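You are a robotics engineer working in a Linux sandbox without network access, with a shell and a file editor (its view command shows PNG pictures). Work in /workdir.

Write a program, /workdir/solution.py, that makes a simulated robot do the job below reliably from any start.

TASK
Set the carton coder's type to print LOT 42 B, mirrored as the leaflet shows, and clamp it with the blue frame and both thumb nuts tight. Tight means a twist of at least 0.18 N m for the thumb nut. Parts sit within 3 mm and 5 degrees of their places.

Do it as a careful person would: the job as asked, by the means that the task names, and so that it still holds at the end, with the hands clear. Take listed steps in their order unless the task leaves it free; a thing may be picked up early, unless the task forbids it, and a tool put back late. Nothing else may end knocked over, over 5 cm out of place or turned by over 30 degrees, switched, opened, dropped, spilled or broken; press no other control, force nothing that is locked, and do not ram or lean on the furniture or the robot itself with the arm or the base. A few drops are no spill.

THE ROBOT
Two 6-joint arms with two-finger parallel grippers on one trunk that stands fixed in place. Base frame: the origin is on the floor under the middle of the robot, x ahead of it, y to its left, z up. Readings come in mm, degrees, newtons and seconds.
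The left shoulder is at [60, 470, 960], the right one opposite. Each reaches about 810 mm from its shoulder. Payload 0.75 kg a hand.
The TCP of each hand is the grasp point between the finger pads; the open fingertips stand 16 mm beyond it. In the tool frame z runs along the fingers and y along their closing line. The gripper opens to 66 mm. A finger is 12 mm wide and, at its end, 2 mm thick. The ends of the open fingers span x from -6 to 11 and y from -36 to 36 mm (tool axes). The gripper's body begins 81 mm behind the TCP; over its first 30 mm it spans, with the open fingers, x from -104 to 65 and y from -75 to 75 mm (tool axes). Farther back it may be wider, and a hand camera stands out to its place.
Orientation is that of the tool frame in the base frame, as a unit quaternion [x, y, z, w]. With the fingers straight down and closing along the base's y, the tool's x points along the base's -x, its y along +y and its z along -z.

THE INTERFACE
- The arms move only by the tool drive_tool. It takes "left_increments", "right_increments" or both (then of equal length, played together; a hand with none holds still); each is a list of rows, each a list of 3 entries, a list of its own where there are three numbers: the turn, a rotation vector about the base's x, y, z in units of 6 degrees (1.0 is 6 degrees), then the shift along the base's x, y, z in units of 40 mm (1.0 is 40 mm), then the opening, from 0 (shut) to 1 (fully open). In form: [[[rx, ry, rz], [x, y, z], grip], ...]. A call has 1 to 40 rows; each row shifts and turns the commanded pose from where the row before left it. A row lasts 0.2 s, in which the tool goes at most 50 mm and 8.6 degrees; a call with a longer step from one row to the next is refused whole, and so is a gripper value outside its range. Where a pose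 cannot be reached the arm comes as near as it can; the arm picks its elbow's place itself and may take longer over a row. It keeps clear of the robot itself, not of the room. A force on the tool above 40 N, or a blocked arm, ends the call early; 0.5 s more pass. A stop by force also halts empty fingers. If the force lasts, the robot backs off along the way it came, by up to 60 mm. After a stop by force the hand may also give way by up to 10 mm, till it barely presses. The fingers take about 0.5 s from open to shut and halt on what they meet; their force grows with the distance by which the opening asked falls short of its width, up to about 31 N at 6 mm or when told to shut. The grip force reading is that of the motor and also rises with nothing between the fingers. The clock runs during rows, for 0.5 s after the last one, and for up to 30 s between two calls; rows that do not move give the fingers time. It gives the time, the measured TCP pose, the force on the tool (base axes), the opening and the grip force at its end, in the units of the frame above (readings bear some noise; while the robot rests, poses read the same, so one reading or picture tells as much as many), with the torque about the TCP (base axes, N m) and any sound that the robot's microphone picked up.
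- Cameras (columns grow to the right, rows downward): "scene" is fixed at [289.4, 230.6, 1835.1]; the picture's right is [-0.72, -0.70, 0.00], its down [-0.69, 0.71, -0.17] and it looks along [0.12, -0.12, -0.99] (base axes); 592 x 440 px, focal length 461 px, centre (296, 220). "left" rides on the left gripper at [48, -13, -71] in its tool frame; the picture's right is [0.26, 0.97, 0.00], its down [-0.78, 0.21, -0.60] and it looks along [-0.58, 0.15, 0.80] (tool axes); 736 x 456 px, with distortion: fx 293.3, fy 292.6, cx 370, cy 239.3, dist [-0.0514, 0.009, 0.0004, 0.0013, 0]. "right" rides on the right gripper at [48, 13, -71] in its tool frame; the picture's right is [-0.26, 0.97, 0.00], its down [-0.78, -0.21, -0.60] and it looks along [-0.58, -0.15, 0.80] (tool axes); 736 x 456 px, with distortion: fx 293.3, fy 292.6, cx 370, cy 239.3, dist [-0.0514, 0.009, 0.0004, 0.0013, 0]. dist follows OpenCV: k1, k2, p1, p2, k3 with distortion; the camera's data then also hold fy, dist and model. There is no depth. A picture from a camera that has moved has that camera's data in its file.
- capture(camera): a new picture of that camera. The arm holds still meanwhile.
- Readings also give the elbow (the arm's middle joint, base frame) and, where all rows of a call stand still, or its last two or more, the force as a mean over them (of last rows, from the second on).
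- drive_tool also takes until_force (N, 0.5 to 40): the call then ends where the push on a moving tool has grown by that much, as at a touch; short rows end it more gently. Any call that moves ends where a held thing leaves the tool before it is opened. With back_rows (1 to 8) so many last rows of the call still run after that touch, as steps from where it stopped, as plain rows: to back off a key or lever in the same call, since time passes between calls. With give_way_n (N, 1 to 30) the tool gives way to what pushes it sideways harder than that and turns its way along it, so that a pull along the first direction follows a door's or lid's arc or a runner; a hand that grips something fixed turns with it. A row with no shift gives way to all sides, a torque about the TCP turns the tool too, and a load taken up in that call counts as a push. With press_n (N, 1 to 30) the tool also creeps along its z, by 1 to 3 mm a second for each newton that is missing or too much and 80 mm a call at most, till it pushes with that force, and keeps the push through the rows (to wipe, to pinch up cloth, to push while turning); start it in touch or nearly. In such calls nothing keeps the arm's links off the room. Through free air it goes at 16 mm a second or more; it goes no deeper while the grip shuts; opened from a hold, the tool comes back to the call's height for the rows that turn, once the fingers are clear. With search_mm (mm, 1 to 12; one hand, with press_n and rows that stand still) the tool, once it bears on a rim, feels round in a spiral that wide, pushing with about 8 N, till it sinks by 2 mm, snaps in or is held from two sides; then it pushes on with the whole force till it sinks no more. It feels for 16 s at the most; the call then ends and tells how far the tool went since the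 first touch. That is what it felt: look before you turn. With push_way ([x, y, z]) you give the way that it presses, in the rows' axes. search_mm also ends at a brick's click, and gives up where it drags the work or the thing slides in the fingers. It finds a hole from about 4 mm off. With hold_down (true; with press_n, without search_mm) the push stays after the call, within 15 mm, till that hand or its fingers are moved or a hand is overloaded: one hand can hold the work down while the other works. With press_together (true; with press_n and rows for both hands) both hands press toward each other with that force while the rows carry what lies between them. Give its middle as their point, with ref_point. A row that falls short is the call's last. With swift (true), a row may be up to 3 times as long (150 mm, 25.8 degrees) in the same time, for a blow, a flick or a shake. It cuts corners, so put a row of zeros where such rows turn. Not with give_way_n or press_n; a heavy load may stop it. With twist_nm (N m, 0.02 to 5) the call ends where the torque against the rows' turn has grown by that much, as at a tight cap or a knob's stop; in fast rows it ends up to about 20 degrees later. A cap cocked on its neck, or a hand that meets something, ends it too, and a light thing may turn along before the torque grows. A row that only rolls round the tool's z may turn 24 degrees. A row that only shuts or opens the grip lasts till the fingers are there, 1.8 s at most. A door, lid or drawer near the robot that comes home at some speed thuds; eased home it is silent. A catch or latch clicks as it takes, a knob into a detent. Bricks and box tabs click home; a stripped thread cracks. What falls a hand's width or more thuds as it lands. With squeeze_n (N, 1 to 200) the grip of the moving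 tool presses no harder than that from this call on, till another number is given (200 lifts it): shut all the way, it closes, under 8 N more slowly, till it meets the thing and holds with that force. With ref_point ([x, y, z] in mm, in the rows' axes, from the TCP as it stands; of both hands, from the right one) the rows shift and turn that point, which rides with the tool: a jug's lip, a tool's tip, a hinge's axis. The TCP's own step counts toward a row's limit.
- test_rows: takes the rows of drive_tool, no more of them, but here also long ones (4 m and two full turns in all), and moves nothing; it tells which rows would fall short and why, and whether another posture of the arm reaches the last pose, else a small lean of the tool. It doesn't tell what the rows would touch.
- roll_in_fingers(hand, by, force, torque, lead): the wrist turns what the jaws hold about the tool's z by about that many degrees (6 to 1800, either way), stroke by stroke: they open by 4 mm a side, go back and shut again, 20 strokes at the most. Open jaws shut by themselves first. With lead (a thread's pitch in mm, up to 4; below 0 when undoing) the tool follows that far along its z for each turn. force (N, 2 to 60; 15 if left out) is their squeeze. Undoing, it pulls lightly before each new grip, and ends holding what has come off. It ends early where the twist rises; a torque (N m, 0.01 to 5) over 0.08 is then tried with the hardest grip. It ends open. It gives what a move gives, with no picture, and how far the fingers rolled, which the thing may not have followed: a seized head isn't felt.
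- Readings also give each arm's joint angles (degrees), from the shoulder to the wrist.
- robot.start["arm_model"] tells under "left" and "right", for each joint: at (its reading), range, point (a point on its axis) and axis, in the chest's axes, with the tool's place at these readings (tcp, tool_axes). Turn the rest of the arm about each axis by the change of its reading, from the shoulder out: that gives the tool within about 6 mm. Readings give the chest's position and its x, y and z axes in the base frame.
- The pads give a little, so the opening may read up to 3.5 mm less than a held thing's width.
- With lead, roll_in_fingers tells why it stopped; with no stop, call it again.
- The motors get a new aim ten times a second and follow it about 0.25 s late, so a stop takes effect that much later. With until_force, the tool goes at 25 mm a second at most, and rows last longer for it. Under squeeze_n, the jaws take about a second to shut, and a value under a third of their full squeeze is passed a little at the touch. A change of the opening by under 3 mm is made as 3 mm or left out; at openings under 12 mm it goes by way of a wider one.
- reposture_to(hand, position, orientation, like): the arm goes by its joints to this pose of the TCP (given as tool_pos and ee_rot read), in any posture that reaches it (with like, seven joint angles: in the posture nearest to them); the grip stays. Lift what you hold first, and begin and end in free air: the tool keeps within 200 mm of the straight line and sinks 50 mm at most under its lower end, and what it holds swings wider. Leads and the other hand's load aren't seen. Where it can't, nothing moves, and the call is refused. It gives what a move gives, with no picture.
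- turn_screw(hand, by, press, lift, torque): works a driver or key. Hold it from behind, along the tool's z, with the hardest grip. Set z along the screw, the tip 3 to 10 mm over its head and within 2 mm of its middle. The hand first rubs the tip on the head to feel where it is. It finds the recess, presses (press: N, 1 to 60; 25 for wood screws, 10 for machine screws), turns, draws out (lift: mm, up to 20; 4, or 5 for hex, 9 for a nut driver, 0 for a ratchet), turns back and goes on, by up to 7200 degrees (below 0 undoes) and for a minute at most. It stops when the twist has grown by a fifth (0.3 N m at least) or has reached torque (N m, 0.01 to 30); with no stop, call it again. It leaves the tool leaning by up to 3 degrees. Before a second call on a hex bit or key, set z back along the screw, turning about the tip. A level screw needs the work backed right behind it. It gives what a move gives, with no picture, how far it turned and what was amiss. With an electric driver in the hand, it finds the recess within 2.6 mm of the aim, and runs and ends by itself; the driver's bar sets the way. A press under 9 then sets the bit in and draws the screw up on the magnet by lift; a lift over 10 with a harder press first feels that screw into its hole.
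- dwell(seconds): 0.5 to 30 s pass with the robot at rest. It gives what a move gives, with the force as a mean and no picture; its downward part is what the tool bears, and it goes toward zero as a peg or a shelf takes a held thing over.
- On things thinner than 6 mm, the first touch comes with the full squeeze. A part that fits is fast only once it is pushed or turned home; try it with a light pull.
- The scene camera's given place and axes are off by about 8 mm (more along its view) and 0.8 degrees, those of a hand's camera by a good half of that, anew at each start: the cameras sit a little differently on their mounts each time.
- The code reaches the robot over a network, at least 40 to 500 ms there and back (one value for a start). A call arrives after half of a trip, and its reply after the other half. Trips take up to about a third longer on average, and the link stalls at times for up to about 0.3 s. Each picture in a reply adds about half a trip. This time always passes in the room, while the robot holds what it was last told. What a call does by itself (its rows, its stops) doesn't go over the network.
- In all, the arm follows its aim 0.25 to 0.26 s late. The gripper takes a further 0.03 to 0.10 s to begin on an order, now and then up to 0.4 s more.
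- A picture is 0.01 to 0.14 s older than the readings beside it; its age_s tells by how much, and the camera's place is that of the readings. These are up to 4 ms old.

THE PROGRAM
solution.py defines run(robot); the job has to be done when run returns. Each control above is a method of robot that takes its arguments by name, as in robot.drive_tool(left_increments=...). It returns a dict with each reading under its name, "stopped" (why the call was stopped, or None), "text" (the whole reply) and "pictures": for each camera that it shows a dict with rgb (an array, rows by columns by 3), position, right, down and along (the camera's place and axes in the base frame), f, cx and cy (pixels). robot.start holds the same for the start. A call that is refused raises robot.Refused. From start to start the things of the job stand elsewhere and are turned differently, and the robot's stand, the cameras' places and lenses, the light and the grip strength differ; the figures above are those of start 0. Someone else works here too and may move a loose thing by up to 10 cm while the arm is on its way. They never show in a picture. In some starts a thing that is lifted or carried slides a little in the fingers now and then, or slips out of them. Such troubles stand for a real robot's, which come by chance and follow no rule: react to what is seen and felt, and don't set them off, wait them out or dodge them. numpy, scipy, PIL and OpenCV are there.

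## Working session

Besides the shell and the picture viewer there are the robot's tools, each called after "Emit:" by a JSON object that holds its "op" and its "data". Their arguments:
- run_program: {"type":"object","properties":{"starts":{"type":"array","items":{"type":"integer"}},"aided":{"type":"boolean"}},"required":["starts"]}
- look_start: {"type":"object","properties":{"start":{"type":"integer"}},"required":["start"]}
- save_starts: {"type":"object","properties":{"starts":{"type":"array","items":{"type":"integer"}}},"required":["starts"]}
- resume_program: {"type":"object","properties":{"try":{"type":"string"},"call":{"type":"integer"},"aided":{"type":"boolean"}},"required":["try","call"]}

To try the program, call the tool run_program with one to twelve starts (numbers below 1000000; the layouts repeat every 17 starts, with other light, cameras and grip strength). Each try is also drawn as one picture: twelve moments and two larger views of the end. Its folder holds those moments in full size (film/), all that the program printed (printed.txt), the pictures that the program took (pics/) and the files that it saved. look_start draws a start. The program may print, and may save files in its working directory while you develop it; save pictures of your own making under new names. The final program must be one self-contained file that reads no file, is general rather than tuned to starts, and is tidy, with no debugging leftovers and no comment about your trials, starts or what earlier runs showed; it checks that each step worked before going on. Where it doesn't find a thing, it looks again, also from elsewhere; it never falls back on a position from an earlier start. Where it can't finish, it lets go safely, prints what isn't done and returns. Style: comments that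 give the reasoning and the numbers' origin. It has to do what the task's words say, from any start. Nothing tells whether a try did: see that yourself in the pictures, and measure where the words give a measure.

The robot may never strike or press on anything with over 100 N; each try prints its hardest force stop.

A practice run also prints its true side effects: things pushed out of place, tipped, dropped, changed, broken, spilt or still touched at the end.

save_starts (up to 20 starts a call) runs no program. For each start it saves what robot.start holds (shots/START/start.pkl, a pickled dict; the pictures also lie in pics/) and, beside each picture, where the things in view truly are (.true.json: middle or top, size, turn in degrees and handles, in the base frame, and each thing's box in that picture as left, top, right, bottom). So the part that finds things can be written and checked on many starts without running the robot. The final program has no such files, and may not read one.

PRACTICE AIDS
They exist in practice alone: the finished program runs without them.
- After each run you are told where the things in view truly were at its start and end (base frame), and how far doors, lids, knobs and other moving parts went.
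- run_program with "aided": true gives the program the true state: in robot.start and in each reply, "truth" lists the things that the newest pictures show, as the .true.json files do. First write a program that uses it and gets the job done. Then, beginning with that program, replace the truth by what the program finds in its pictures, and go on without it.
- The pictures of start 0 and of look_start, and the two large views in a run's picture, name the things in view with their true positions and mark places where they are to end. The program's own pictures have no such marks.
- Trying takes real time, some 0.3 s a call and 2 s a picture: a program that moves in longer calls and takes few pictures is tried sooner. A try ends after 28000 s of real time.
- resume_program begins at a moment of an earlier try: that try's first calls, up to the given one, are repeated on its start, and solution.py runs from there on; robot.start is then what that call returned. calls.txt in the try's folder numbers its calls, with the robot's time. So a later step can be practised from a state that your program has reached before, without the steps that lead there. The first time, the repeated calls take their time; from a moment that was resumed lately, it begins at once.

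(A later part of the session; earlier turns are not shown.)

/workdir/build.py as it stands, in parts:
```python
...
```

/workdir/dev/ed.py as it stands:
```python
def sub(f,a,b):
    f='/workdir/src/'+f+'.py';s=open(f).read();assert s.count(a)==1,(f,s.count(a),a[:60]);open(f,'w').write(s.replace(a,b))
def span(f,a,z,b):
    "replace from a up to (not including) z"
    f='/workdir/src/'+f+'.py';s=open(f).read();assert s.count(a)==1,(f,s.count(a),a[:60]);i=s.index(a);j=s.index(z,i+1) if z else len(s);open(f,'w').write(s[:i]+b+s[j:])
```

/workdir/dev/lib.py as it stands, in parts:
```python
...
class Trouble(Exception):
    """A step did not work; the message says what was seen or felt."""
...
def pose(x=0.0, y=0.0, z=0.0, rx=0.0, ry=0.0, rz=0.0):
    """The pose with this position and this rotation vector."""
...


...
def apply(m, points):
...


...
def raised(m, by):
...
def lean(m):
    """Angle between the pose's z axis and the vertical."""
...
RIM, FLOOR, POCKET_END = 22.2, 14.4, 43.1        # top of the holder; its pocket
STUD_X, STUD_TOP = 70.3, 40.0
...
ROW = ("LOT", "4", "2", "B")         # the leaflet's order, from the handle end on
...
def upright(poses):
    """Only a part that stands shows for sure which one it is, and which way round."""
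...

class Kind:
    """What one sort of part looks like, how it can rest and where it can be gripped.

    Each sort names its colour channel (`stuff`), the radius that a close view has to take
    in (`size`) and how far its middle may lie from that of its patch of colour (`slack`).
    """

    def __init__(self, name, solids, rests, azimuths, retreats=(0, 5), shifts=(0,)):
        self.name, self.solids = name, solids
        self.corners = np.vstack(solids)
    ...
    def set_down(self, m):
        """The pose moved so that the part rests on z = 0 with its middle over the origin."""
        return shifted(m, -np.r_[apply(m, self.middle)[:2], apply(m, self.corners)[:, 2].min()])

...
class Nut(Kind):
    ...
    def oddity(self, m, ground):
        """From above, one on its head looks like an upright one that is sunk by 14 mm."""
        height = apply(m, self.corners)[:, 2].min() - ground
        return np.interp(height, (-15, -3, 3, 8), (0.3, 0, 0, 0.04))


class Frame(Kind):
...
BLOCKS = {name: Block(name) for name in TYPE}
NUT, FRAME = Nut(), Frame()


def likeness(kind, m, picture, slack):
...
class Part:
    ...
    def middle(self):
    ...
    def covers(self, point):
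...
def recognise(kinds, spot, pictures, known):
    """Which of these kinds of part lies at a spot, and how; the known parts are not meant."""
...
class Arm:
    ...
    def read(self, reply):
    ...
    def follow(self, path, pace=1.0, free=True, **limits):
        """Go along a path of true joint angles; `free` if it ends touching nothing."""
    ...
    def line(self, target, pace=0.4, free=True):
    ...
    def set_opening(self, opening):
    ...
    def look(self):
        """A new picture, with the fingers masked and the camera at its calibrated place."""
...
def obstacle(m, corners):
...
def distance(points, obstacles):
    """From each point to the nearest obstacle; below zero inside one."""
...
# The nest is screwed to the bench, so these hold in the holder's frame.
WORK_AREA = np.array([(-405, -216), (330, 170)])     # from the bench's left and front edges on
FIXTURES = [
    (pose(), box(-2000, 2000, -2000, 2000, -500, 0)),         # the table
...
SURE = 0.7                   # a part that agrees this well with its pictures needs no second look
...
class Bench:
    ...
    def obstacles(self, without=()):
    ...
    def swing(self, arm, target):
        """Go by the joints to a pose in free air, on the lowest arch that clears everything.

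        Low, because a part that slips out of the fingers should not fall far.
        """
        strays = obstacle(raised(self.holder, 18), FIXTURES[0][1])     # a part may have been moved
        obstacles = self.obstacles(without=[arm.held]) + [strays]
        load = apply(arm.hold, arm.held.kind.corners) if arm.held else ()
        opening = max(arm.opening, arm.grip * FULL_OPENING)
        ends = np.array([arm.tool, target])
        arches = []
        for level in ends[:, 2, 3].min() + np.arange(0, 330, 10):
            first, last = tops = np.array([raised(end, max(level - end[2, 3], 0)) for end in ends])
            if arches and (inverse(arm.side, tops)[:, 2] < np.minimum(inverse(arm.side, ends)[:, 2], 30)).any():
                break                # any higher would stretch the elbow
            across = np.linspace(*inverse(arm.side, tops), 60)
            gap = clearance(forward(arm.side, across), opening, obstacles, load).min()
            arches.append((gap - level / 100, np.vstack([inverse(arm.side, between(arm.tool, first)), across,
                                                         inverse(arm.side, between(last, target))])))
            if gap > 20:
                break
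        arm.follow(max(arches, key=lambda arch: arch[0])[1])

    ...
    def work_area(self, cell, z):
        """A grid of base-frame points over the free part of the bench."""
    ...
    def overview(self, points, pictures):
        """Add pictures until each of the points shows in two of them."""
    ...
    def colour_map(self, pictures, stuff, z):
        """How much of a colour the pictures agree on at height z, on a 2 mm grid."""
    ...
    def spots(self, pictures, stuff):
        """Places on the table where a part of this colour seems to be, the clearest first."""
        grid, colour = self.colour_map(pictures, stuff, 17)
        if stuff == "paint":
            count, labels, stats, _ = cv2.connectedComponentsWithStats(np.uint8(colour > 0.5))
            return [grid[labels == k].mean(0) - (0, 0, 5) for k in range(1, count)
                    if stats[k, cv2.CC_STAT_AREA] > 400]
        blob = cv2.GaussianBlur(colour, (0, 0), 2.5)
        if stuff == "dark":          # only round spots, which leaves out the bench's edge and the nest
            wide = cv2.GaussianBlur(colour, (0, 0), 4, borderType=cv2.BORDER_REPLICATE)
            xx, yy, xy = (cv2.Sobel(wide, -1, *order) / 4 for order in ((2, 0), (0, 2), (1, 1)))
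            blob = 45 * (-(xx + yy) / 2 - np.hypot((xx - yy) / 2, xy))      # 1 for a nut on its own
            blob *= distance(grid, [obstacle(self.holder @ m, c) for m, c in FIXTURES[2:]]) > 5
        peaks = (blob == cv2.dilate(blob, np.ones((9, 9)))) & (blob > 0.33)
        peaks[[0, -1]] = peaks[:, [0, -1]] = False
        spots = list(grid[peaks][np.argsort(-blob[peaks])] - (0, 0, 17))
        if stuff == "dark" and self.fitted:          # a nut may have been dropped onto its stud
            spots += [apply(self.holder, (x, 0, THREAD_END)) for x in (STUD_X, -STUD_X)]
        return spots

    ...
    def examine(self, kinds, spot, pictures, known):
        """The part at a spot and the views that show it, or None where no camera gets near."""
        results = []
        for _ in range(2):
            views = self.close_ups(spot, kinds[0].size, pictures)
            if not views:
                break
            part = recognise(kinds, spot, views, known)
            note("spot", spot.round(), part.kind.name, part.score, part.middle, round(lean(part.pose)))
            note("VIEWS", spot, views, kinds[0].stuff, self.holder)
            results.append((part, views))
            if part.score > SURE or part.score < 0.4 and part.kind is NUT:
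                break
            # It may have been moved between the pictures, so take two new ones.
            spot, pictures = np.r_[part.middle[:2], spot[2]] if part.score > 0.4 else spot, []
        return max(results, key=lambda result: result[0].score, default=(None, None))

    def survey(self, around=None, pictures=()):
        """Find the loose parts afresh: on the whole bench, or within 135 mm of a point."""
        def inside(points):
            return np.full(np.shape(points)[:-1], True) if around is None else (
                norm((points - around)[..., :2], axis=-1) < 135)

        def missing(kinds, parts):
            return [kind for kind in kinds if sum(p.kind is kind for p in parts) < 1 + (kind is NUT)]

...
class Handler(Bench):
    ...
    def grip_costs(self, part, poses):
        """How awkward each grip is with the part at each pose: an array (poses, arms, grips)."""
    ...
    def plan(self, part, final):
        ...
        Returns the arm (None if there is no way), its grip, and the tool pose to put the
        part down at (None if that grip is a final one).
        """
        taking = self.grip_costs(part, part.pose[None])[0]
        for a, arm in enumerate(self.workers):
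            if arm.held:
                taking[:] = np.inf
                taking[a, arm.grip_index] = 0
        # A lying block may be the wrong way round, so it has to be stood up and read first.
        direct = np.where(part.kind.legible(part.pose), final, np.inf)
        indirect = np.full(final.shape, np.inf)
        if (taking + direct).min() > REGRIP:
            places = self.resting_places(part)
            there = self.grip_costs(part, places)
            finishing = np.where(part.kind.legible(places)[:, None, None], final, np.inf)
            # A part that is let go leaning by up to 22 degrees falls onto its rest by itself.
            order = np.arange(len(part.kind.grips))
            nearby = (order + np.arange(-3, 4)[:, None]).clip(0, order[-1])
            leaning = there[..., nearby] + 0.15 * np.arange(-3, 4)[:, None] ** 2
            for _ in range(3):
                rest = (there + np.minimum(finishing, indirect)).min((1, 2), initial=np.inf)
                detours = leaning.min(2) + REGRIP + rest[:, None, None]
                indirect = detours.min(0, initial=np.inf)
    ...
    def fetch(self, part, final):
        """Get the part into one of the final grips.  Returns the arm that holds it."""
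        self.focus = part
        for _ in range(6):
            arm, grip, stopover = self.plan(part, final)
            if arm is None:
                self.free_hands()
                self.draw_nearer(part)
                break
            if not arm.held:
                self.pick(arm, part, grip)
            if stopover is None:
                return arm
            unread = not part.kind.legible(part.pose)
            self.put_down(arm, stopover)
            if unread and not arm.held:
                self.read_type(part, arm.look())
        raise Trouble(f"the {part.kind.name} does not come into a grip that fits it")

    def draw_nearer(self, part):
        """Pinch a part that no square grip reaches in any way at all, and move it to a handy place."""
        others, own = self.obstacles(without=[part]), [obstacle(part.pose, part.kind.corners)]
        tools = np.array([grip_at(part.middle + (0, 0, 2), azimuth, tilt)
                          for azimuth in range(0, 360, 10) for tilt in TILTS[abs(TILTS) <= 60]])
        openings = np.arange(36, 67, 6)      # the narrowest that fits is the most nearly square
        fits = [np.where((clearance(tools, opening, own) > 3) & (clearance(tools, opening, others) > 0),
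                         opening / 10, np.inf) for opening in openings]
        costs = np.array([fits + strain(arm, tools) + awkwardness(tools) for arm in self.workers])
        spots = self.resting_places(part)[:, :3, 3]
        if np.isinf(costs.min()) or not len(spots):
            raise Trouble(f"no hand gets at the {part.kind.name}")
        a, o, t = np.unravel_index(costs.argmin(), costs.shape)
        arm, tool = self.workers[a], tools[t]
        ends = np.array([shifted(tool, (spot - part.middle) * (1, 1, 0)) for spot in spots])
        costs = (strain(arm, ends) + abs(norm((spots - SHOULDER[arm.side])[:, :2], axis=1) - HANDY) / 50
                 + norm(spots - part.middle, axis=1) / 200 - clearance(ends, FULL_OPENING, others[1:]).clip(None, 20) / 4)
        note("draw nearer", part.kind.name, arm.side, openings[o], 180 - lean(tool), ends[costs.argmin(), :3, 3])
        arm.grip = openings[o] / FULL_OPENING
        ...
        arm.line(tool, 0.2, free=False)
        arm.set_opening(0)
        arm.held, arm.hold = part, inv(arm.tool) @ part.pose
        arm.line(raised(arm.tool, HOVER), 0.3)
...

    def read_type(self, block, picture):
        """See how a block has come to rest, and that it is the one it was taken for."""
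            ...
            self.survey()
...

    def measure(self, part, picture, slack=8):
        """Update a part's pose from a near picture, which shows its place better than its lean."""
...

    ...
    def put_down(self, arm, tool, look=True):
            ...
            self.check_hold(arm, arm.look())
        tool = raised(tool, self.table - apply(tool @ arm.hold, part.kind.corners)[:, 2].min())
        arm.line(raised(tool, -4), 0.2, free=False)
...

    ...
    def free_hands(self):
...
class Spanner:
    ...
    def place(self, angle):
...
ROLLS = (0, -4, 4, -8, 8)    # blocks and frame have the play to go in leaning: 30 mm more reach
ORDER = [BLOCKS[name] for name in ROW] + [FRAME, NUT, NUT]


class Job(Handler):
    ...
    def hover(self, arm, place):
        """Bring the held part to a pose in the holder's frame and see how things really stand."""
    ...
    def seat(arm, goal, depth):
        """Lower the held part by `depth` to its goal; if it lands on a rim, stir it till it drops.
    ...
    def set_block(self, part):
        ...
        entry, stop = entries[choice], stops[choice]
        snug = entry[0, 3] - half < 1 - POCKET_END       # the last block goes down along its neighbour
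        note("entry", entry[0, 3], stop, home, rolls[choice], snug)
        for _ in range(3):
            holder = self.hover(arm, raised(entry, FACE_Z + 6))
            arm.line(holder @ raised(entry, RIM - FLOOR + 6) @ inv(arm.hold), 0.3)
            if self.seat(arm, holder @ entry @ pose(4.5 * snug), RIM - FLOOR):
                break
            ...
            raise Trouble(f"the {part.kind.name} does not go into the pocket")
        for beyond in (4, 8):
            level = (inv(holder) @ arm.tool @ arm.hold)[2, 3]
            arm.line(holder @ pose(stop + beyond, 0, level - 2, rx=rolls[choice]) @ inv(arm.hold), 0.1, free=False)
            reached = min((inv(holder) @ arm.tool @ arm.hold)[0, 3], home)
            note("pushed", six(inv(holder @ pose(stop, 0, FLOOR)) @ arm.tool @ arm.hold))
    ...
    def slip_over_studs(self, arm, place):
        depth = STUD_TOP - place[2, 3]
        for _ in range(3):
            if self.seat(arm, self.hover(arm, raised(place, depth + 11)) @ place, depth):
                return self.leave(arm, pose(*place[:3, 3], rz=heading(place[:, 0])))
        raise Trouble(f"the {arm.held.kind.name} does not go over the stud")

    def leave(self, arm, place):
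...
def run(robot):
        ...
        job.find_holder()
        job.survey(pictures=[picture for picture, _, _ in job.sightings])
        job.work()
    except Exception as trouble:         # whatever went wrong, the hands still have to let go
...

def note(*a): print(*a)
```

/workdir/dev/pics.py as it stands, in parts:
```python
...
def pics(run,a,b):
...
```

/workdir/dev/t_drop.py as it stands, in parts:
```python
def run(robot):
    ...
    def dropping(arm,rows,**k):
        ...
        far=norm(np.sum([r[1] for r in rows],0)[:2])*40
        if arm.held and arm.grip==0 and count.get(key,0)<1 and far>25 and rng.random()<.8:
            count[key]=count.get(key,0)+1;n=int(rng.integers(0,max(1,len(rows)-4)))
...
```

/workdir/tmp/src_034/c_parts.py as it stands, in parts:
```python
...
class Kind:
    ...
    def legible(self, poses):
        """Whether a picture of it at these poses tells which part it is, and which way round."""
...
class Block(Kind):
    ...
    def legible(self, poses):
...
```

```bash
cd /workdir && cat > tmp/e.py <<'E'
import sys;sys.path.insert(0,'dev')
from ed import *
sub('e_bench','''WORK_AREA = np.array([(-405, -216), (330, 170)])     # from the bench's left and front edges on
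''','''WORK_AREA = np.array([(-405, -216), (330, 290)])     # from the bench's left and front edges on
''')
sub('e_bench','''        grid, colour = self.colour_map(pictures, stuff, 17)
''','''        height, least = (21, 0.14) if stuff == "brass" else (17, 0.33)       # brass mirrors the wood
        grid, colour = self.colour_map(pictures, stuff, height)
''')
sub('e_bench','(blob > 0.33)','(blob > least)')
sub('e_bench','''list(grid[peaks][np.argsort(-blob[peaks])] - (0, 0, 17))''','''list(grid[peaks][np.argsort(-blob[peaks])[:11]] - (0, 0, height))''')
sub('e_bench','''            note("spot", spot.round()''','''            part.pose = raised(part.pose, max(0, self.table - lowest(part.kind, part.pose)))
            note("spot", spot.round()''')
sub('c_parts','''class Kind:
''','''def lowest(kind, m):
    return apply(m, kind.corners)[:, 2].min()


class Kind:
''')
sub('c_parts','''-np.r_[apply(m, self.middle)[:2], apply(m, self.corners)[:, 2].min()])''','''-np.r_[apply(m, self.middle)[:2], lowest(self, m)])''')
sub('c_parts','''        height = apply(m, self.corners)[:, 2].min() - ground
        return np.interp(height, (-15''','''        return np.interp(lowest(self, m) - ground, (-15''')
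sub('f_hand','''self.table - apply(tool @ arm.hold, part.kind.corners)[:, 2].min())''','''self.table - lowest(part.kind, tool @ arm.hold))''')
span('e_bench','''    def survey(self''',None,'''    def find(self, kinds, spots, pictures, known):
        """The parts of these kinds that lie at the spots, other than the known ones."""
        def missing(parts):
            return [kind for kind in kinds if sum(p.kind is kind for p in parts) < 1 + (kind is NUT)]

        seen, found = {}, []
        for spot in spots:
            others = known + list(seen)
            if not missing(known + [part for part in seen if part.score > SURE]):
                break
            if not any(part.covers(np.r_[spot[:2], part.middle[2]]) for part in others):
                part, views = self.examine(missing(self.fitted), spot, pictures, others)
                # Much else is black, but a doubtful block still counts as an obstacle.
                if part and part.score > (0.6 if part.kind is NUT else 0.35):
                    seen[part] = views
        # There is one block of each kind, so a lying one is what the standing ones leave over,
        # and more likely one that has been handled than a spare.
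        for part in sorted(seen, key=lambda part: -part.score - 0.25 * upright(part.pose)):
            left = missing(known + found)
            if not upright(part.pose):
                left = [kind for kind in left if kind in ORDER] or left
            if left:
                found.append(part if part.kind in left else
                             recognise(left, np.r_[part.middle[:2], self.table], seen[part], known + found))
        return found

    def survey(self, around=None, pictures=(), depth=np.inf):
        """Find the loose parts afresh: on the whole bench, or within 135 mm of a point.

        The cameras go no farther than needed to see `depth` mm behind the holder.
        """
        def inside(point):
            return around is None or norm((point - around)[:2]) < 135

        pictures = list(pictures)
        points = self.work_area(35, 15).reshape(-1, 3)
        open_ = (distance(points + (0, 0, 40), self.obstacles()) > 0) & (apply(inv(self.holder), points)[:, 1] < depth)
        self.overview(points[open_ & list(map(inside, points))], pictures)
        parts = [part for part in self.parts if not inside(part.middle)]
        for kinds in [FRAME], list(BLOCKS.values()), [NUT]:
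            spots = filter(inside, self.spots(pictures, kinds[0].stuff))
            parts += self.find(kinds, spots, pictures, self.fitted + parts)
        # A spare that has not shown this time is still kept clear of.
        self.parts = parts + [p for p in self.parts if p.kind not in ORDER + [part.kind for part in parts]]
        note("parts", *["%s %.2f %d," % (p.kind.name, p.score, lean(p.pose)) for p in self.parts])
        if around is None:
            bare = self.colour_map(pictures, "bare", 4)[1] > 0.6
            self.room = 2 * cv2.distanceTransform(np.pad(np.uint8(bare), 1), cv2.DIST_L2, 5)[1:-1, 1:-1]
''')
sub('g_job','''ORDER = [BLOCKS[name] for name in ROW] + [FRAME, NUT, NUT]
''','')
sub('c_parts','''NUT, FRAME = Nut(), Frame()
''','''NUT, FRAME = Nut(), Frame()
ORDER = [BLOCKS[name] for name in ROW] + [FRAME, NUT, NUT]
''')
sub('g_job','''        job.survey(pictures=[picture for picture, _, _ in job.sightings])
''','''        job.survey(pictures=[picture for picture, _, _ in job.sightings], depth=170)    # up to the slips
''')
# --- hand
sub('f_hand','''        # A lying block may be the wrong way round, so it has to be stood up and read first.
        direct = np.where(part.kind.legible(part.pose), final, np.inf)''','''        direct = np.where(upright(part.pose), final, np.inf)     # else it is stood up and read first''')
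sub('f_hand','part.kind.legible(places)','upright(places)')
sub('f_hand','''                self.free_hands()
                self.draw_nearer(part)
                break
''','''                self.free_hands()
                if np.isinf(self.grip_costs(part, part.pose[None]).min()):
                    self.draw_nearer(part)
                self.survey()        # there may be more room by now
                break
''')
sub('f_hand','''            unread = not part.kind.legible(part.pose)
            self.put_down(arm, stopover)
            if unread and not arm.held:
                self.read_type(part, arm.look())
''','''            doubtful = part.kind is NUT or not upright(part.pose)        # a nut topples and rolls
            self.put_down(arm, stopover)
            if doubtful and not arm.held:
                self.read_anew(part, arm.look())
''')
span('f_hand','''    def read_type(''','''    def measure(''','''    def read_anew(self, part, picture):
        """See how a part has come to rest, and that it is the one it was taken for."""
        others = self.fitted + [other for other in self.parts if other is not part]
        alike = list(BLOCKS.values()) if part.kind.stuff == "brass" else [part.kind]
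        seen, _ = self.examine(alike, np.r_[part.middle[:2], self.table], [picture], others)
        if seen and seen.kind is not part.kind and not upright(seen.pose):
            seen, _ = self.examine([part.kind], np.r_[seen.middle[:2], self.table], [picture], others)
        if not seen or seen.kind is not part.kind or seen.score < 0.6:
            self.survey()
            raise Trouble(f"the {part.kind.name} is not where it was put")
        part.pose = seen.pose

''')
sub('f_hand','''        arm.set_opening(0)
        arm.held, arm.hold = part, inv''','''        for opening in range(openings[o] - 3, -1, -3):       # slowly, as the jaws will turn it
            arm.set_opening(opening)
        arm.held, arm.hold = part, inv''')
sub('g_job','''        depth = STUD_TOP - place[2, 3]
        for _ in range(3):
            if self.seat(arm, self.hover(arm, raised(place, depth + 11)) @ place, depth):
                return''','''        depth = STUD_TOP - place[2, 3]
        for _ in range(3):
            goal = self.hover(arm, raised(place, depth + 11)) @ place
            # Where nothing bears the part, the hand goes all the 5 mm that it aims too deep.
            if self.seat(arm, goal, depth) and (arm.tool @ arm.hold - goal)[2, 3] > -3.8:
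                return''')
sub('e_bench','''        arm.follow(max(arches, key=lambda arch: arch[0])[1])''','''        arm.follow(max(arches, key=lambda arch: arch[0])[1], 0.7 if arm.held else 1.0)''')
E
python3 tmp/e.py; grep -n "covers" src/*.py; grep -n "TROUBLE\|DROP" runs/034_start27/out.txt | cut -c1-150;  grep -n "TROUBLE\|DROP" runs/034_start25/out.txt | cut -c1-150
```

```text
src/c_parts.py:222:    """How well the part's colour covers its shape (-1 to 1), and the pixel where it does best.
src/c_parts.py:268:    def covers(self, point):
src/c_parts.py:336:        part.score -= any(other.covers(part.middle) for other in known)
src/e_bench.py:391:            if not any(part.covers(np.r_[spot[:2], part.middle[2]]) for part in others):
27:[66 152s] DROP LOT [ 32. -96.  74.] 0.00
28:[66 152s] TROUBLE test drop
57:[118 246s] DROP 4 [-45.   4.  93.] 0.00
58:[118 246s] TROUBLE test drop
69:[149 302s] TROUBLE the jaws shut to 22 mm on the 4, not to 18
104:[225 449s] DROP 2 [-236.  -49.   85.] 0.00
105:[225 449s] TROUBLE test drop
147:[298 589s] DROP B [-252. -141.   98.] 0.00
148:[298 589s] TROUBLE test drop
213:[389 807s] TROUBLE the B does not go into the pocket
281:[495 997s] DROP nut [72. -8. 92.] 0.00
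282:[495 997s] TROUBLE test drop
303:[539 1065s] TROUBLE the nut does not sit in its place
311:[567 1121s] TROUBLE the nut does not come into a grip that fits it
345:[622 1214s] DROP nut [-68.  -5.  92.] 0.00
346:[622 1214s] TROUBLE test drop
358:[648 1255s] TROUBLE the nut is not in the fingers as it was gripped
386:[701 1361s] TROUBLE the nut does not sit in its place
405:[778 1472s] TROUBLE the nut is not to be seen
413:[815 1530s] TROUBLE no hand gets at the nut
421:[853 1606s] TROUBLE the nut is not to be seen
429:[891 1680s] TROUBLE no hand gets at the nut
434:[904 1718s] TROUBLE no hand gets at the nut
444:[951 1802s] TROUBLE the nut is not to be seen
456:[1005 1891s] TROUBLE the nut is not to be seen
41:[98 230s] DROP LOT [-137.    2.  109.] 0.00
42:[98 230s] TROUBLE test drop
69:[146 313s] DROP 4 [-86. -30.  97.] 0.00
70:[146 313s] TROUBLE test drop
91:[191 406s] TROUBLE the right arm halted: stopped in row 6 (right hand): the held thing left the tool; the commanded pose is now the measured one
117:[241 496s] DROP 2 [ -24. -103.   90.] 0.00
118:[241 496s] TROUBLE test drop
172:[368 758s] DROP B [-149.  -33.   96.] 0.00
173:[368 758s] TROUBLE test drop
213:[443 909s] DROP frame [117. -44.  82.] 0.00
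214:[443 909s] TROUBLE test drop
226:[476 967s] TROUBLE the frame does not come into a grip that fits it
268:[558 1120s] DROP nut [-127.    0.   83.] 0.00
269:[558 1120s] TROUBLE test drop
289:[596 1185s] TROUBLE the nut does not sit in its place
299:[609 1207s] DROP nut [-87. -10.  96.] 0.00
300:[609 1207s] TROUBLE test drop
```

```bash
cd /workdir && ./w 034_start27 325 445 "spot|inspect" | cut -c1-110 | awk '!/seat/ || NR%4==0'; python3 dev/tru.py 034_start27 335 392 "block" | cut -c1-260 | head -12;  ./w 034_start25 443 520 "inspect"| cut -c1-110
```

```text
325 parts frame 0.94 0, nut 0.88 0, 7 0.80 0, B 0.82 1, A 0.81 0, 1 0.79 0, nut 0.82 1,
325 plan B right 2 0.00 0.00 2.68 2.60
327 measure B 0.92 128 [-0.41 -0.31 0.56 -0.32 0.26 -0.32]
330 shut [-0.11 -0.73 0.22] 17.10 18.00
332 hold B 0.72 [0.59 -0.04 -0.03] 0.73 [0.5 -0.27 -1.04]
332 entry -42.46 -32.70 -32.70 8.00 True
334 hold B 0.93 [-0.1 0.09 -0.23] 0.93 [-0.09 -0.15 -1.03]
334 sight 0.89 103 [0.09 0.32 -0.27 -0.31 -0.04 0.07]
340 seat [-1.13 -1.18 9.32 0.02 0.06 0.4 ] 17.10
344 seat [-1.55 -1.64 9.19 0.01 0.07 -0.79] 17.10
348 seat [-1.48 -4.77 9.65 -0.28 -0.04 -0.76] 17.10
353 hold B 0.92 [-0.05 -0.01 -0.09] 0.93 [-0.05 -0.53 -0.62]
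353 sight 0.90 103 [-0.2 0.01 -0.43 0.34 0.03 0.16]
359 seat [0.44 -1.14 9.32 0.2 -0.04 -0.02] 17.10
363 seat [-1.32 -1.16 9.42 0.2 -0.01 -0.62] 17.10
367 seat [-2.2 -1.1 9.47 0.39 0.11 -0.65] 17.10
372 hold B 0.92 [-0.01 -0.01 -0.05] 0.92 [-0.01 -0.42 -0.4 ]
372 sight 0.89 101 [0.04 0.12 -0.14 0.42 -0. 0.15]
378 seat [0.26 1.06 8.77 0.18 -0.05 0.22] 17.10
382 seat [-0.45 -0.41 8.77 0.09 -0.12 -0.94] 17.10
386 seat [-1.01 -1.18 8.94 0.26 0.17 -0.95] 17.10
389 TROUBLE the B does not go into the pocket
391 put down [1.96 -1.39 -0.39]
418 parts 7 0.80 0, A 0.81 0, 1 0.79 0, nut 0.82 1, frame 0.85 2, B 0.87 1, nut 0.94 2,
418 plan B right 0 -7.50 0.02 2.64 2.64
420 measure B 0.96 133 [-0.19 0.98 0.06 1.21 0.38 -0.14]
423 shut [-0.28 -0.2 -0.38] 17.10 18.00
425 hold B 0.99 [-0.04 0.06 -0.21] 0.99 [-0.07 -0.14 -0.82]
425 entry -42.46 -32.70 -32.70 8.00 True
427 hold B 0.98 [0.01 0. -0.14] 0.98 [-0.03 -0.29 -0.58]
427 sight 0.94 58 [-0. 0.53 -0.5 0.19 0.02 0.1 ]
433 seat [0.06 -0.04 9.02 -0.13 -0.25 0.12] 17.10
437 seat [-0.26 -0.92 8.82 -0.23 -0.07 -0.65] 17.10
441 seat [-1.02 -1.54 9.11 0.15 -0.26 -0.8 ] 17.10
335 drive ('letter b t', [-44.3, 1.5, 44.0], 1.0, 9) ('figure two', [-23.4, -0.2, 28.0], 1.0, 0) ('figure fou', [-1.9, -0.8, 28.0], 1.0, 0) ('word lot t', [24.6, -0.2, 28.0], 1.0, 0) ('figure sev', [-45.2, -119.4, 22.0], 359.0, 0) ('figure one', [-135.4, -118.
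336 drive ('letter b t', [-40.3, -2.8, 37.0], 1.0, 8) ('figure two', [-23.4, -0.2, 28.0], 1.0, 0) ('figure fou', [-1.9, -0.8, 28.0], 1.0, 0) ('word lot t', [24.6, -0.2, 28.0], 1.0, 0) ('figure sev', [-45.2, -119.4, 22.0], 359.0, 0) ('figure one', [-135.4, -118
337 drive ('letter b t', [-39.9, 0.3, 37.0], 0.0, 8) ('figure two', [-23.4, -0.2, 28.0], 1.0, 0) ('figure fou', [-1.9, -0.8, 28.0], 1.0, 0) ('word lot t', [24.6, -0.2, 28.0], 1.0, 0) ('figure sev', [-45.2, -119.4, 22.0], 359.0, 0) ('figure one', [-135.4, -118.
338 drive ('letter b t', [-38.9, -4.5, 37.0], 0.0, 8) ('figure two', [-22.5, -0.0, 28.0], 0.0, 0) ('figure fou', [-1.9, -0.8, 28.0], 1.0, 0) ('word lot t', [24.6, -0.2, 28.0], 1.0, 0) ('figure sev', [-45.2, -119.4, 22.0], 359.0, 0) ('figure one', [-135.4, -118
339 drive ('letter b t', [-38.5, -1.4, 37.0], 1.0, 7) ('figure two', [-22.5, -0.0, 28.0], 0.0, 0) ('figure fou', [-1.9, -0.8, 28.0], 1.0, 0) ('word lot t', [24.6, -0.2, 28.0], 1.0, 0) ('figure sev', [-45.2, -119.4, 22.0], 359.0, 0) ('figure one', [-135.4, -118
340 drive ('letter b t', [-38.9, -4.5, 37.0], 1.0, 8) ('figure two', [-22.3, -1.0, 28.0], 0.0, 0) ('figure fou', [-1.9, -0.8, 28.0], 1.0, 0) ('word lot t', [24.6, -0.2, 28.0], 1.0, 0) ('figure sev', [-45.2, -119.4, 22.0], 359.0, 0) ('figure one', [-135.4, -118
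341 drive ('letter b t', [-38.5, -1.4, 37.0], 0.0, 7) ('figure two', [-22.3, -1.0, 28.0], 0.0, 0) ('figure fou', [-1.9, -0.8, 28.0], 1.0, 0) ('word lot t', [24.6, -0.2, 28.0], 1.0, 0) ('figure sev', [-45.2, -119.4, 22.0], 359.0, 0) ('figure one', [-135.4, -118
342 drive ('letter b t', [-38.9, -4.5, 37.0], 1.0, 8) ('figure two', [-22.3, -1.0, 28.0], 0.0, 0) ('figure fou', [-1.9, -0.8, 28.0], 1.0, 0) ('word lot t', [24.6, -0.2, 28.0], 1.0, 0) ('figure sev', [-45.2, -119.4, 22.0], 359.0, 0) ('figure one', [-135.4, -118
343 drive ('letter b t', [-39.0, 0.6, 37.0], 1.0, 8) ('figure two', [-22.3, -1.0, 28.0], 0.0, 0) ('figure fou', [-1.9, -0.8, 28.0], 1.0, 0) ('word lot t', [24.6, -0.2, 28.0], 1.0, 0) ('figure sev', [-45.2, -119.4, 22.0], 359.0, 0) ('figure one', [-135.4, -118.
344 drive ('letter b t', [-39.9, -4.7, 37.0], 0.0, 7) ('figure two', [-22.3, -1.0, 28.0], 0.0, 0) ('figure fou', [-1.9, -0.8, 28.0], 1.0, 0) ('word lot t', [24.6, -0.2, 28.0], 1.0, 0) ('figure sev', [-45.2, -119.4, 22.0], 359.0, 0) ('figure one', [-135.4, -118
345 drive ('letter b t', [-39.9, 0.3, 37.0], 0.0, 7) ('figure two', [-22.3, -1.0, 28.0], 0.0, 0) ('figure fou', [-1.9, -0.8, 28.0], 1.0, 0) ('word lot t', [24.6, -0.2, 28.0], 1.0, 0) ('figure sev', [-45.2, -119.4, 22.0], 359.0, 0) ('figure one', [-135.4, -118.
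346 drive ('letter b t', [-39.9, -4.7, 37.0], 1.0, 8) ('figure two', [-22.3, -1.0, 28.0], 0.0, 0) ('figure fou', [-1.9, -0.8, 28.0], 1.0, 0) ('word lot t', [24.6, -0.2, 28.0], 1.0, 0) ('figure sev', [-45.2, -119.4, 22.0], 359.0, 0) ('figure one', [-135.4, -118
443 DROP frame [117. -44. 82.] 0.00
443 TROUBLE test drop
466 spot [460. -398. 771.] frame 0.93 [457.67 -407.49 760.58] 0
466 parts 7 0.83 1, nut 0.93 0, nut 0.85 0, 1 0.77 0, A 0.76 2, frame 0.93 0,
466 plan frame right 0 -150.00 inf inf 0.00
466 draw nearer frame right 48 0.00 [473.48 -351.89 775.58]
473 put down [0.12 -1.15 -1.82]
476 TROUBLE the frame does not come into a grip that fits it
493 parts 7 0.83 1, nut 0.93 0, nut 0.85 0, 1 0.77 0, A 0.76 2,
509 spot [468. -348. 771.] frame 0.91 [472.45 -348.38 763.47] 3
513 spot [372. 6. 759.] A 0.85 [376.25 8.39 782.7 ] 1
517 spot [393. -108. 759.] 1 0.84 [388.23 -106. 782.41] 1
519 spot [404. -195. 759.] 7 0.82 [397.69 -196.93 781.16] 2Exception ignored on flushing sys.stdout:
BrokenPipeError: [Errno 32] Broken pipe
```

```bash
cd /workdir && ./w 034_start27 225 300 "spot|hold|shut" | cut -c1-110;  ./w 034_start27 441 475 "spot|hold|shut" | cut -c1-110; grep -h "entry\|pushed" runs/03[124]*/out.txt | cut -d']' -f2- | awk '/entry/{r=$5} /pushed/{print "roll",r,$0}' | grep -v "roll 0.00" | cut -c1-70;  grep -h "pushed" runs/03[124]*/out.txt | sed 's/.*\[ *//' | awk '{print $1}' | sort -n | head -30 | tr '\n' ' '
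```

```text
225 DROP 2 [-236. -49. 85.] 0.00
225 TROUBLE test drop
232 inspect LOT 0.91 187 [-0.08 -0.55 0. -0.66 0.31 1.33] 0.59
232 inspect 4 0.95 87 [-0.08 -0.47 0.38 0.03 -0.19 0.58] 0.25
252 parts frame 0.94 0, nut 0.88 0, 7 0.80 0, B 0.87 0, A 0.84 2, 1 0.82 0, 2 0.77 89, nut 0.74 6,
252 plan 2 right 6 60.00 3.05 7.23 2.46
254 measure 2 0.79 100 [-0.69 -0.48 -0.4 0.3 0.33 -0.01]
262 put down [0.99 0.48 -0.12]
268 plan 2 right 2 0.00 0.00 2.46 2.46
270 measure 2 0.90 113 [0.32 -0.35 0.18 -0.03 -0.81 -0.22]
275 entry -20.60 -16.60 -16.60 8.00 False
277 sight 0.91 110 [-0.39 0.02 -0.28 0.45 -0.1 0.01]
280 seat [-1.92 0.36 2.52 0.36 0.16 0.09] 17.10
281 seat [-1.85 1.25 0.87 0.36 0.16 0.19] 17.10
282 pushed [-5.85 0.92 0.95 8.34 0.45 0.68]
283 pushed [-5.76 0.63 0.95 8.34 0.59 1.32]
289 inspect LOT 0.94 193 [-0.09 0.04 -0.9 -0.12 0.76 0.81] 0.60
289 inspect 4 0.97 89 [0.18 -0.06 -0.71 0.04 -0.6 0.94] 0.18
289 inspect 2 0.96 90 [0.02 -0.09 -0.68 -0.18 -0.45 0.96] 0.32
289 plan B right 2 7.50 0.02 2.60 2.60
291 measure B 0.93 129 [-0.14 -0.08 -0.47 -0.48 0.05 -0.26]
296 entry -42.46 -32.70 -32.70 8.00 True
298 DROP B [-252. -141. 98.] 0.00
298 TROUBLE test drop
441 seat [-1.02 -1.54 9.11 0.15 -0.26 -0.8 ] 17.10
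442 seat [1.05 5.44 8.3 -0.26 -0.36 0.79] 17.10
443 seat [-1.19 -2.87 9.25 0.03 -0.17 0.67] 17.10
446 sight 0.92 61 [1.79 0.43 -0.18 -0.53 0.07 0.1 ]
449 seat [2.88 0.17 1.92 -0.15 -0.18 -0.41] 17.10
450 seat [2.78 1.35 0.42 0.16 -0.26 -0.24] 17.10
451 pushed [-2.14 1.14 0.64 8.42 0.08 -0.02]
452 pushed [-2.02 0.69 0.74 8.06 0.34 0.27]
460 inspect LOT 0.97 199 [0.52 0.02 0.37 -0.13 0.24 0.6 ] 0.59
462 inspect 4 0.78 72 [0.71 0.68 -0.7 -0.11 0.09 0.1 ] 0.20
462 inspect 2 0.80 75 [2.56 0.69 0.57 -0.28 1.3 0.4 ] 0.46
462 inspect B 0.91 100 [2.02 0.75 -0.21 -0.13 0.95 0.58] 0.65
462 plan frame right 0 0.00 0.00 2.54 2.54
464 measure frame 0.99 138 [-0.36 0.31 -0.94 0.35 0.84 0.59]
471 sight 1.00 38 [-0.06 0.13 -0.7 0.05 0.02 0.02]
473 seat [1.91 -3.37 18.18 -0.2 -0.24 0.18] 35.10
474 seat [0.31 -0.43 16.46 0.4 -0.13 -0.29] 35.10
475 seat [-1.72 -0.9 8.29 0.9 -0.01 0.25] 35.10
roll 4.00  pushed [ 3.63  0.94  1.83  4.11 -0.31  0.25]
roll 4.00  pushed [ 1.81  0.98  0.06  4.22 -0.15  0.2 ]
roll 4.00  pushed [0.46 0.25 0.79 3.89 0.52 0.42]
roll 8.00  pushed [-3.35  1.25  0.96  8.34  0.05  0.49]
roll 8.00  pushed [-3.33  1.17  1.11  8.24  0.47  0.84]
roll 8.00  pushed [-7.7   0.45  1.16  8.25  0.24  0.78]
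roll 8.00  pushed [0.37 0.33 1.34 8.16 0.13 0.68]
roll 8.00  pushed [-5.85  0.92  0.95  8.34  0.45  0.68]
roll 8.00  pushed [-5.76  0.63  0.95  8.34  0.59  1.32]
roll 8.00  pushed [-2.14  1.14  0.64  8.42  0.08 -0.02]
roll 8.00  pushed [-2.02  0.69  0.74  8.06  0.34  0.27]
-7.7 -5.85 -5.76 -3.35 -3.33 -2.14 -2.02 -1.56 -1.48 -0.93 -0.91 -0.8 -0.71 -0.65 -0.65 -0.45 -0.4 -0.29 -0.19 -0.18 -0.05 -0.04 -0.02 0.16 0.2 0.23 0.23 0.26 0.26 0.27 
```

```bash
cd /workdir && cat > tmp/e.py <<'E'
import sys;sys.path.insert(0,'dev')
from ed import *
sub('g_job','''        snug = entry[0, 3] - half < 1 - POCKET_END       # the last block goes down along its neighbour
        note("entry", entry[0, 3], stop, home, rolls[choice], snug)
''','''        # The last block has no such room: it closes up the row and goes down along its neighbour.
        goal = entry @ pose(max(0, 2.1 + half - POCKET_END - entry[0, 3]))
        note("entry", entry[0, 3], stop, home, rolls[choice], goal[0, 3])
''')
sub('g_job','holder @ entry @ pose(4.5 * snug), RIM','holder @ goal, RIM')
sub('g_job','''        for beyond in (4, 8):
            level = (inv(holder) @ arm.tool @ arm.hold)[2, 3]
            arm.line(holder @ pose(stop + beyond, 0, level - 2, rx''','''        level = (inv(holder) @ arm.tool @ arm.hold)[2, 3]
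        for beyond, lift in (4, -2), (6, 3), (8, 5):         # lifted a little, it does not wedge
            arm.line(holder @ pose(stop + beyond, 0, level + lift, rx''')
sub('e_bench','''        if stuff == "paint":
            count, labels, stats, _ = cv2.connectedComponentsWithStats(np.uint8(colour > 0.5))
            return [grid[labels == k].mean(0) - (0, 0, 5) for k in range(1, count)
                    if stats[k, cv2.CC_STAT_AREA] > 400]
        blob = cv2.GaussianBlur(colour, (0, 0), 2.5)
''','''        blob = cv2.GaussianBlur(colour, (0, 0), 2.5)
        if stuff == "paint":         # the frame's top is 1000 cells; on its rest it lies 12 mm up
            _, labels = cv2.connectedComponents(np.uint8(blob > 0.25))
            amounts = np.bincount(labels.ravel(), colour.ravel())
            return [grid[labels == k].mean(0) - (0, 0, height - 12) for k in np.argsort(-amounts)
                    if k and amounts[k] > 300]
''')
E
python3 tmp/e.py; python3 build.py; cat > tmp/p2.py <<'E'
import sys;sys.path.insert(0,'/workdir/dev')
from pics import *
def show(run,a,n):
    j,P=pics(run,a,n)
    g,c=j.colour_map(P,'paint',17);b=cv2.GaussianBlur(c,(0,0),2.5);_,lab=cv2.connectedComponents(np.uint8(b>.25));am=np.bincount(lab.ravel(),c.ravel())
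    loc=lambda s:apply(inv(j.holder),s)[:2].round().astype(int).tolist()
    print(run,np.sort(am[1:])[::-1].round()[:4],[loc(s) for s in j.spots(P,'paint')],[loc(p.middle) for p in j.parts if p.kind is FRAME])
show('034_start25',477,493)
for d in sorted(glob.glob('runs/03[124]*')):
    run=d.split('/')[-1]
    L=open(d+'/out.txt').read().split('\n');n=int([l for l in L if '] spot' in l][0][1:].split()[0]);show(run,12,n)
E
python3 tmp/p2.py
```

```text
034_start25 [910.  23.  16.   8.] [[129, -73]] [[136, -74]]
031_start1 [1035.   27.] [[165, -138]] [[165, -138]]
031_start12 [1063.   64.] [[236, -109]] []
031_start13 [985.  24.  23.] [[142, -135]] [[144, -134]]
031_start14 [983.] [[224, -133]] [[225, -133]]
031_start15 [1008.] [[189, -159]] [[191, -159]]
031_start16 [984.  32.  14.] [[199, -122]] [[200, -122]]
031_start5 [979.  42.  40.] [[217, -123]] [[219, -122]]
031_start8 [1039.] [[202, -114]] [[204, -114]]
032_start1 [1041.   16.] [[165, -138]] [[166, -138]]
032_start10 [1019.] [[178, -101]] [[179, -101]]
032_start12 [1076.   45.] [[236, -108]] [[236, -108]]
032_start14 [989.] [[223, -134]] [[224, -134]]
032_start16 [1018.   32.   10.] [[200, -122]] [[199, -122]]
032_start27 [970.   7.] [[178, -101]] [[179, -101]]
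032_start3 [974.] [[166, -150]] [[168, -149]]
032_start9 [985.] [[206, -139]] [[207, -138]]
034_start11 [975.  14.  12.] [[174, -133]] [[174, -133]]
034_start25 [1011.   27.] [[205, -114]] [[206, -115]]
034_start27 [965.   1.] [[178, -101]] [[178, -101]]
034_start3 [975.] [[165, -150]] [[167, -149]]
034_start4 [989.  11.] [[195, -126]] [[196, -127]]
034_start40 [1005.] [[150, -84]] [[150, -84]]
```

```bash
cd /workdir && sed -i 's/count.get(key,0)<1 and far>25 and rng.random()<.8/count.get(key,0)<1+(key>4) and far>25 and rng.random()<(.8 if key>3 else .3)/' dev/t_drop.py && echo 5 > tmp/n.txt && python3 build.py dev/t_drop.py && cat dev/dry.py | head -40
```

```text
import sys,os,runpy;sys.path.insert(0,'/workdir/dev')
from kin import *
from truth import *
import lib
class Fake:
    class Refused(Exception):pass
    def __init__(s,n):
        s.start=pickle.load(open(f'/workdir/shots/{n}/start.pkl','rb'));s.start['truth']=things(n);s.M={h:T(DOWN,s.start[h+'_tool_pos']) for h in SH};s.g={h:66 for h in SH}
    def rep(s):
        r=dict(s.start)
        for h,M in s.M.items(): r[h+'_tool_pos']=list(M[:3,3]);r[h+'_ee_rot']=list(Rot.from_matrix(M[:3,:3]).as_quat());r[h+'_grip_width']=s.g[h];r[h+'_joint angles']=np.insert(lib.inverse(h,M)*([-1,1,1,-1,1,-1] if h=='left' else 1),2,0)
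        return r
    def drive_tool(s,**k):
        for h in SH:
            rows=k.get(h+'_increments',[]);assert len(rows)<=40 and all(np.linalg.norm(a)*6<=8.6 and np.linalg.norm(b)<=1.25 and 0<=g<=1 for a,b,g in rows)
            for a,b,g in rows: s.M[h]=T(Rot.from_rotvec(np.radians(a)*6).as_matrix()@s.M[h][:3,:3],s.M[h][:3,3]+np.array(b)*40);s.g[h]=66*g
        return s.rep()
    def reposture_to(s,hand,position,orientation,like=None):
        s.M[hand]=T(Rot.from_quat(orientation).as_matrix(),position);return s.rep()
    def __getattr__(s,n): return lambda **k:s.rep()
f=os.path.abspath('solution.py');os.makedirs('/workdir/tmp/dry',exist_ok=True);os.chdir('/workdir/tmp/dry')
runpy.run_path(f)['run'](Fake(int(sys.argv[1])));print('dry ok')
```

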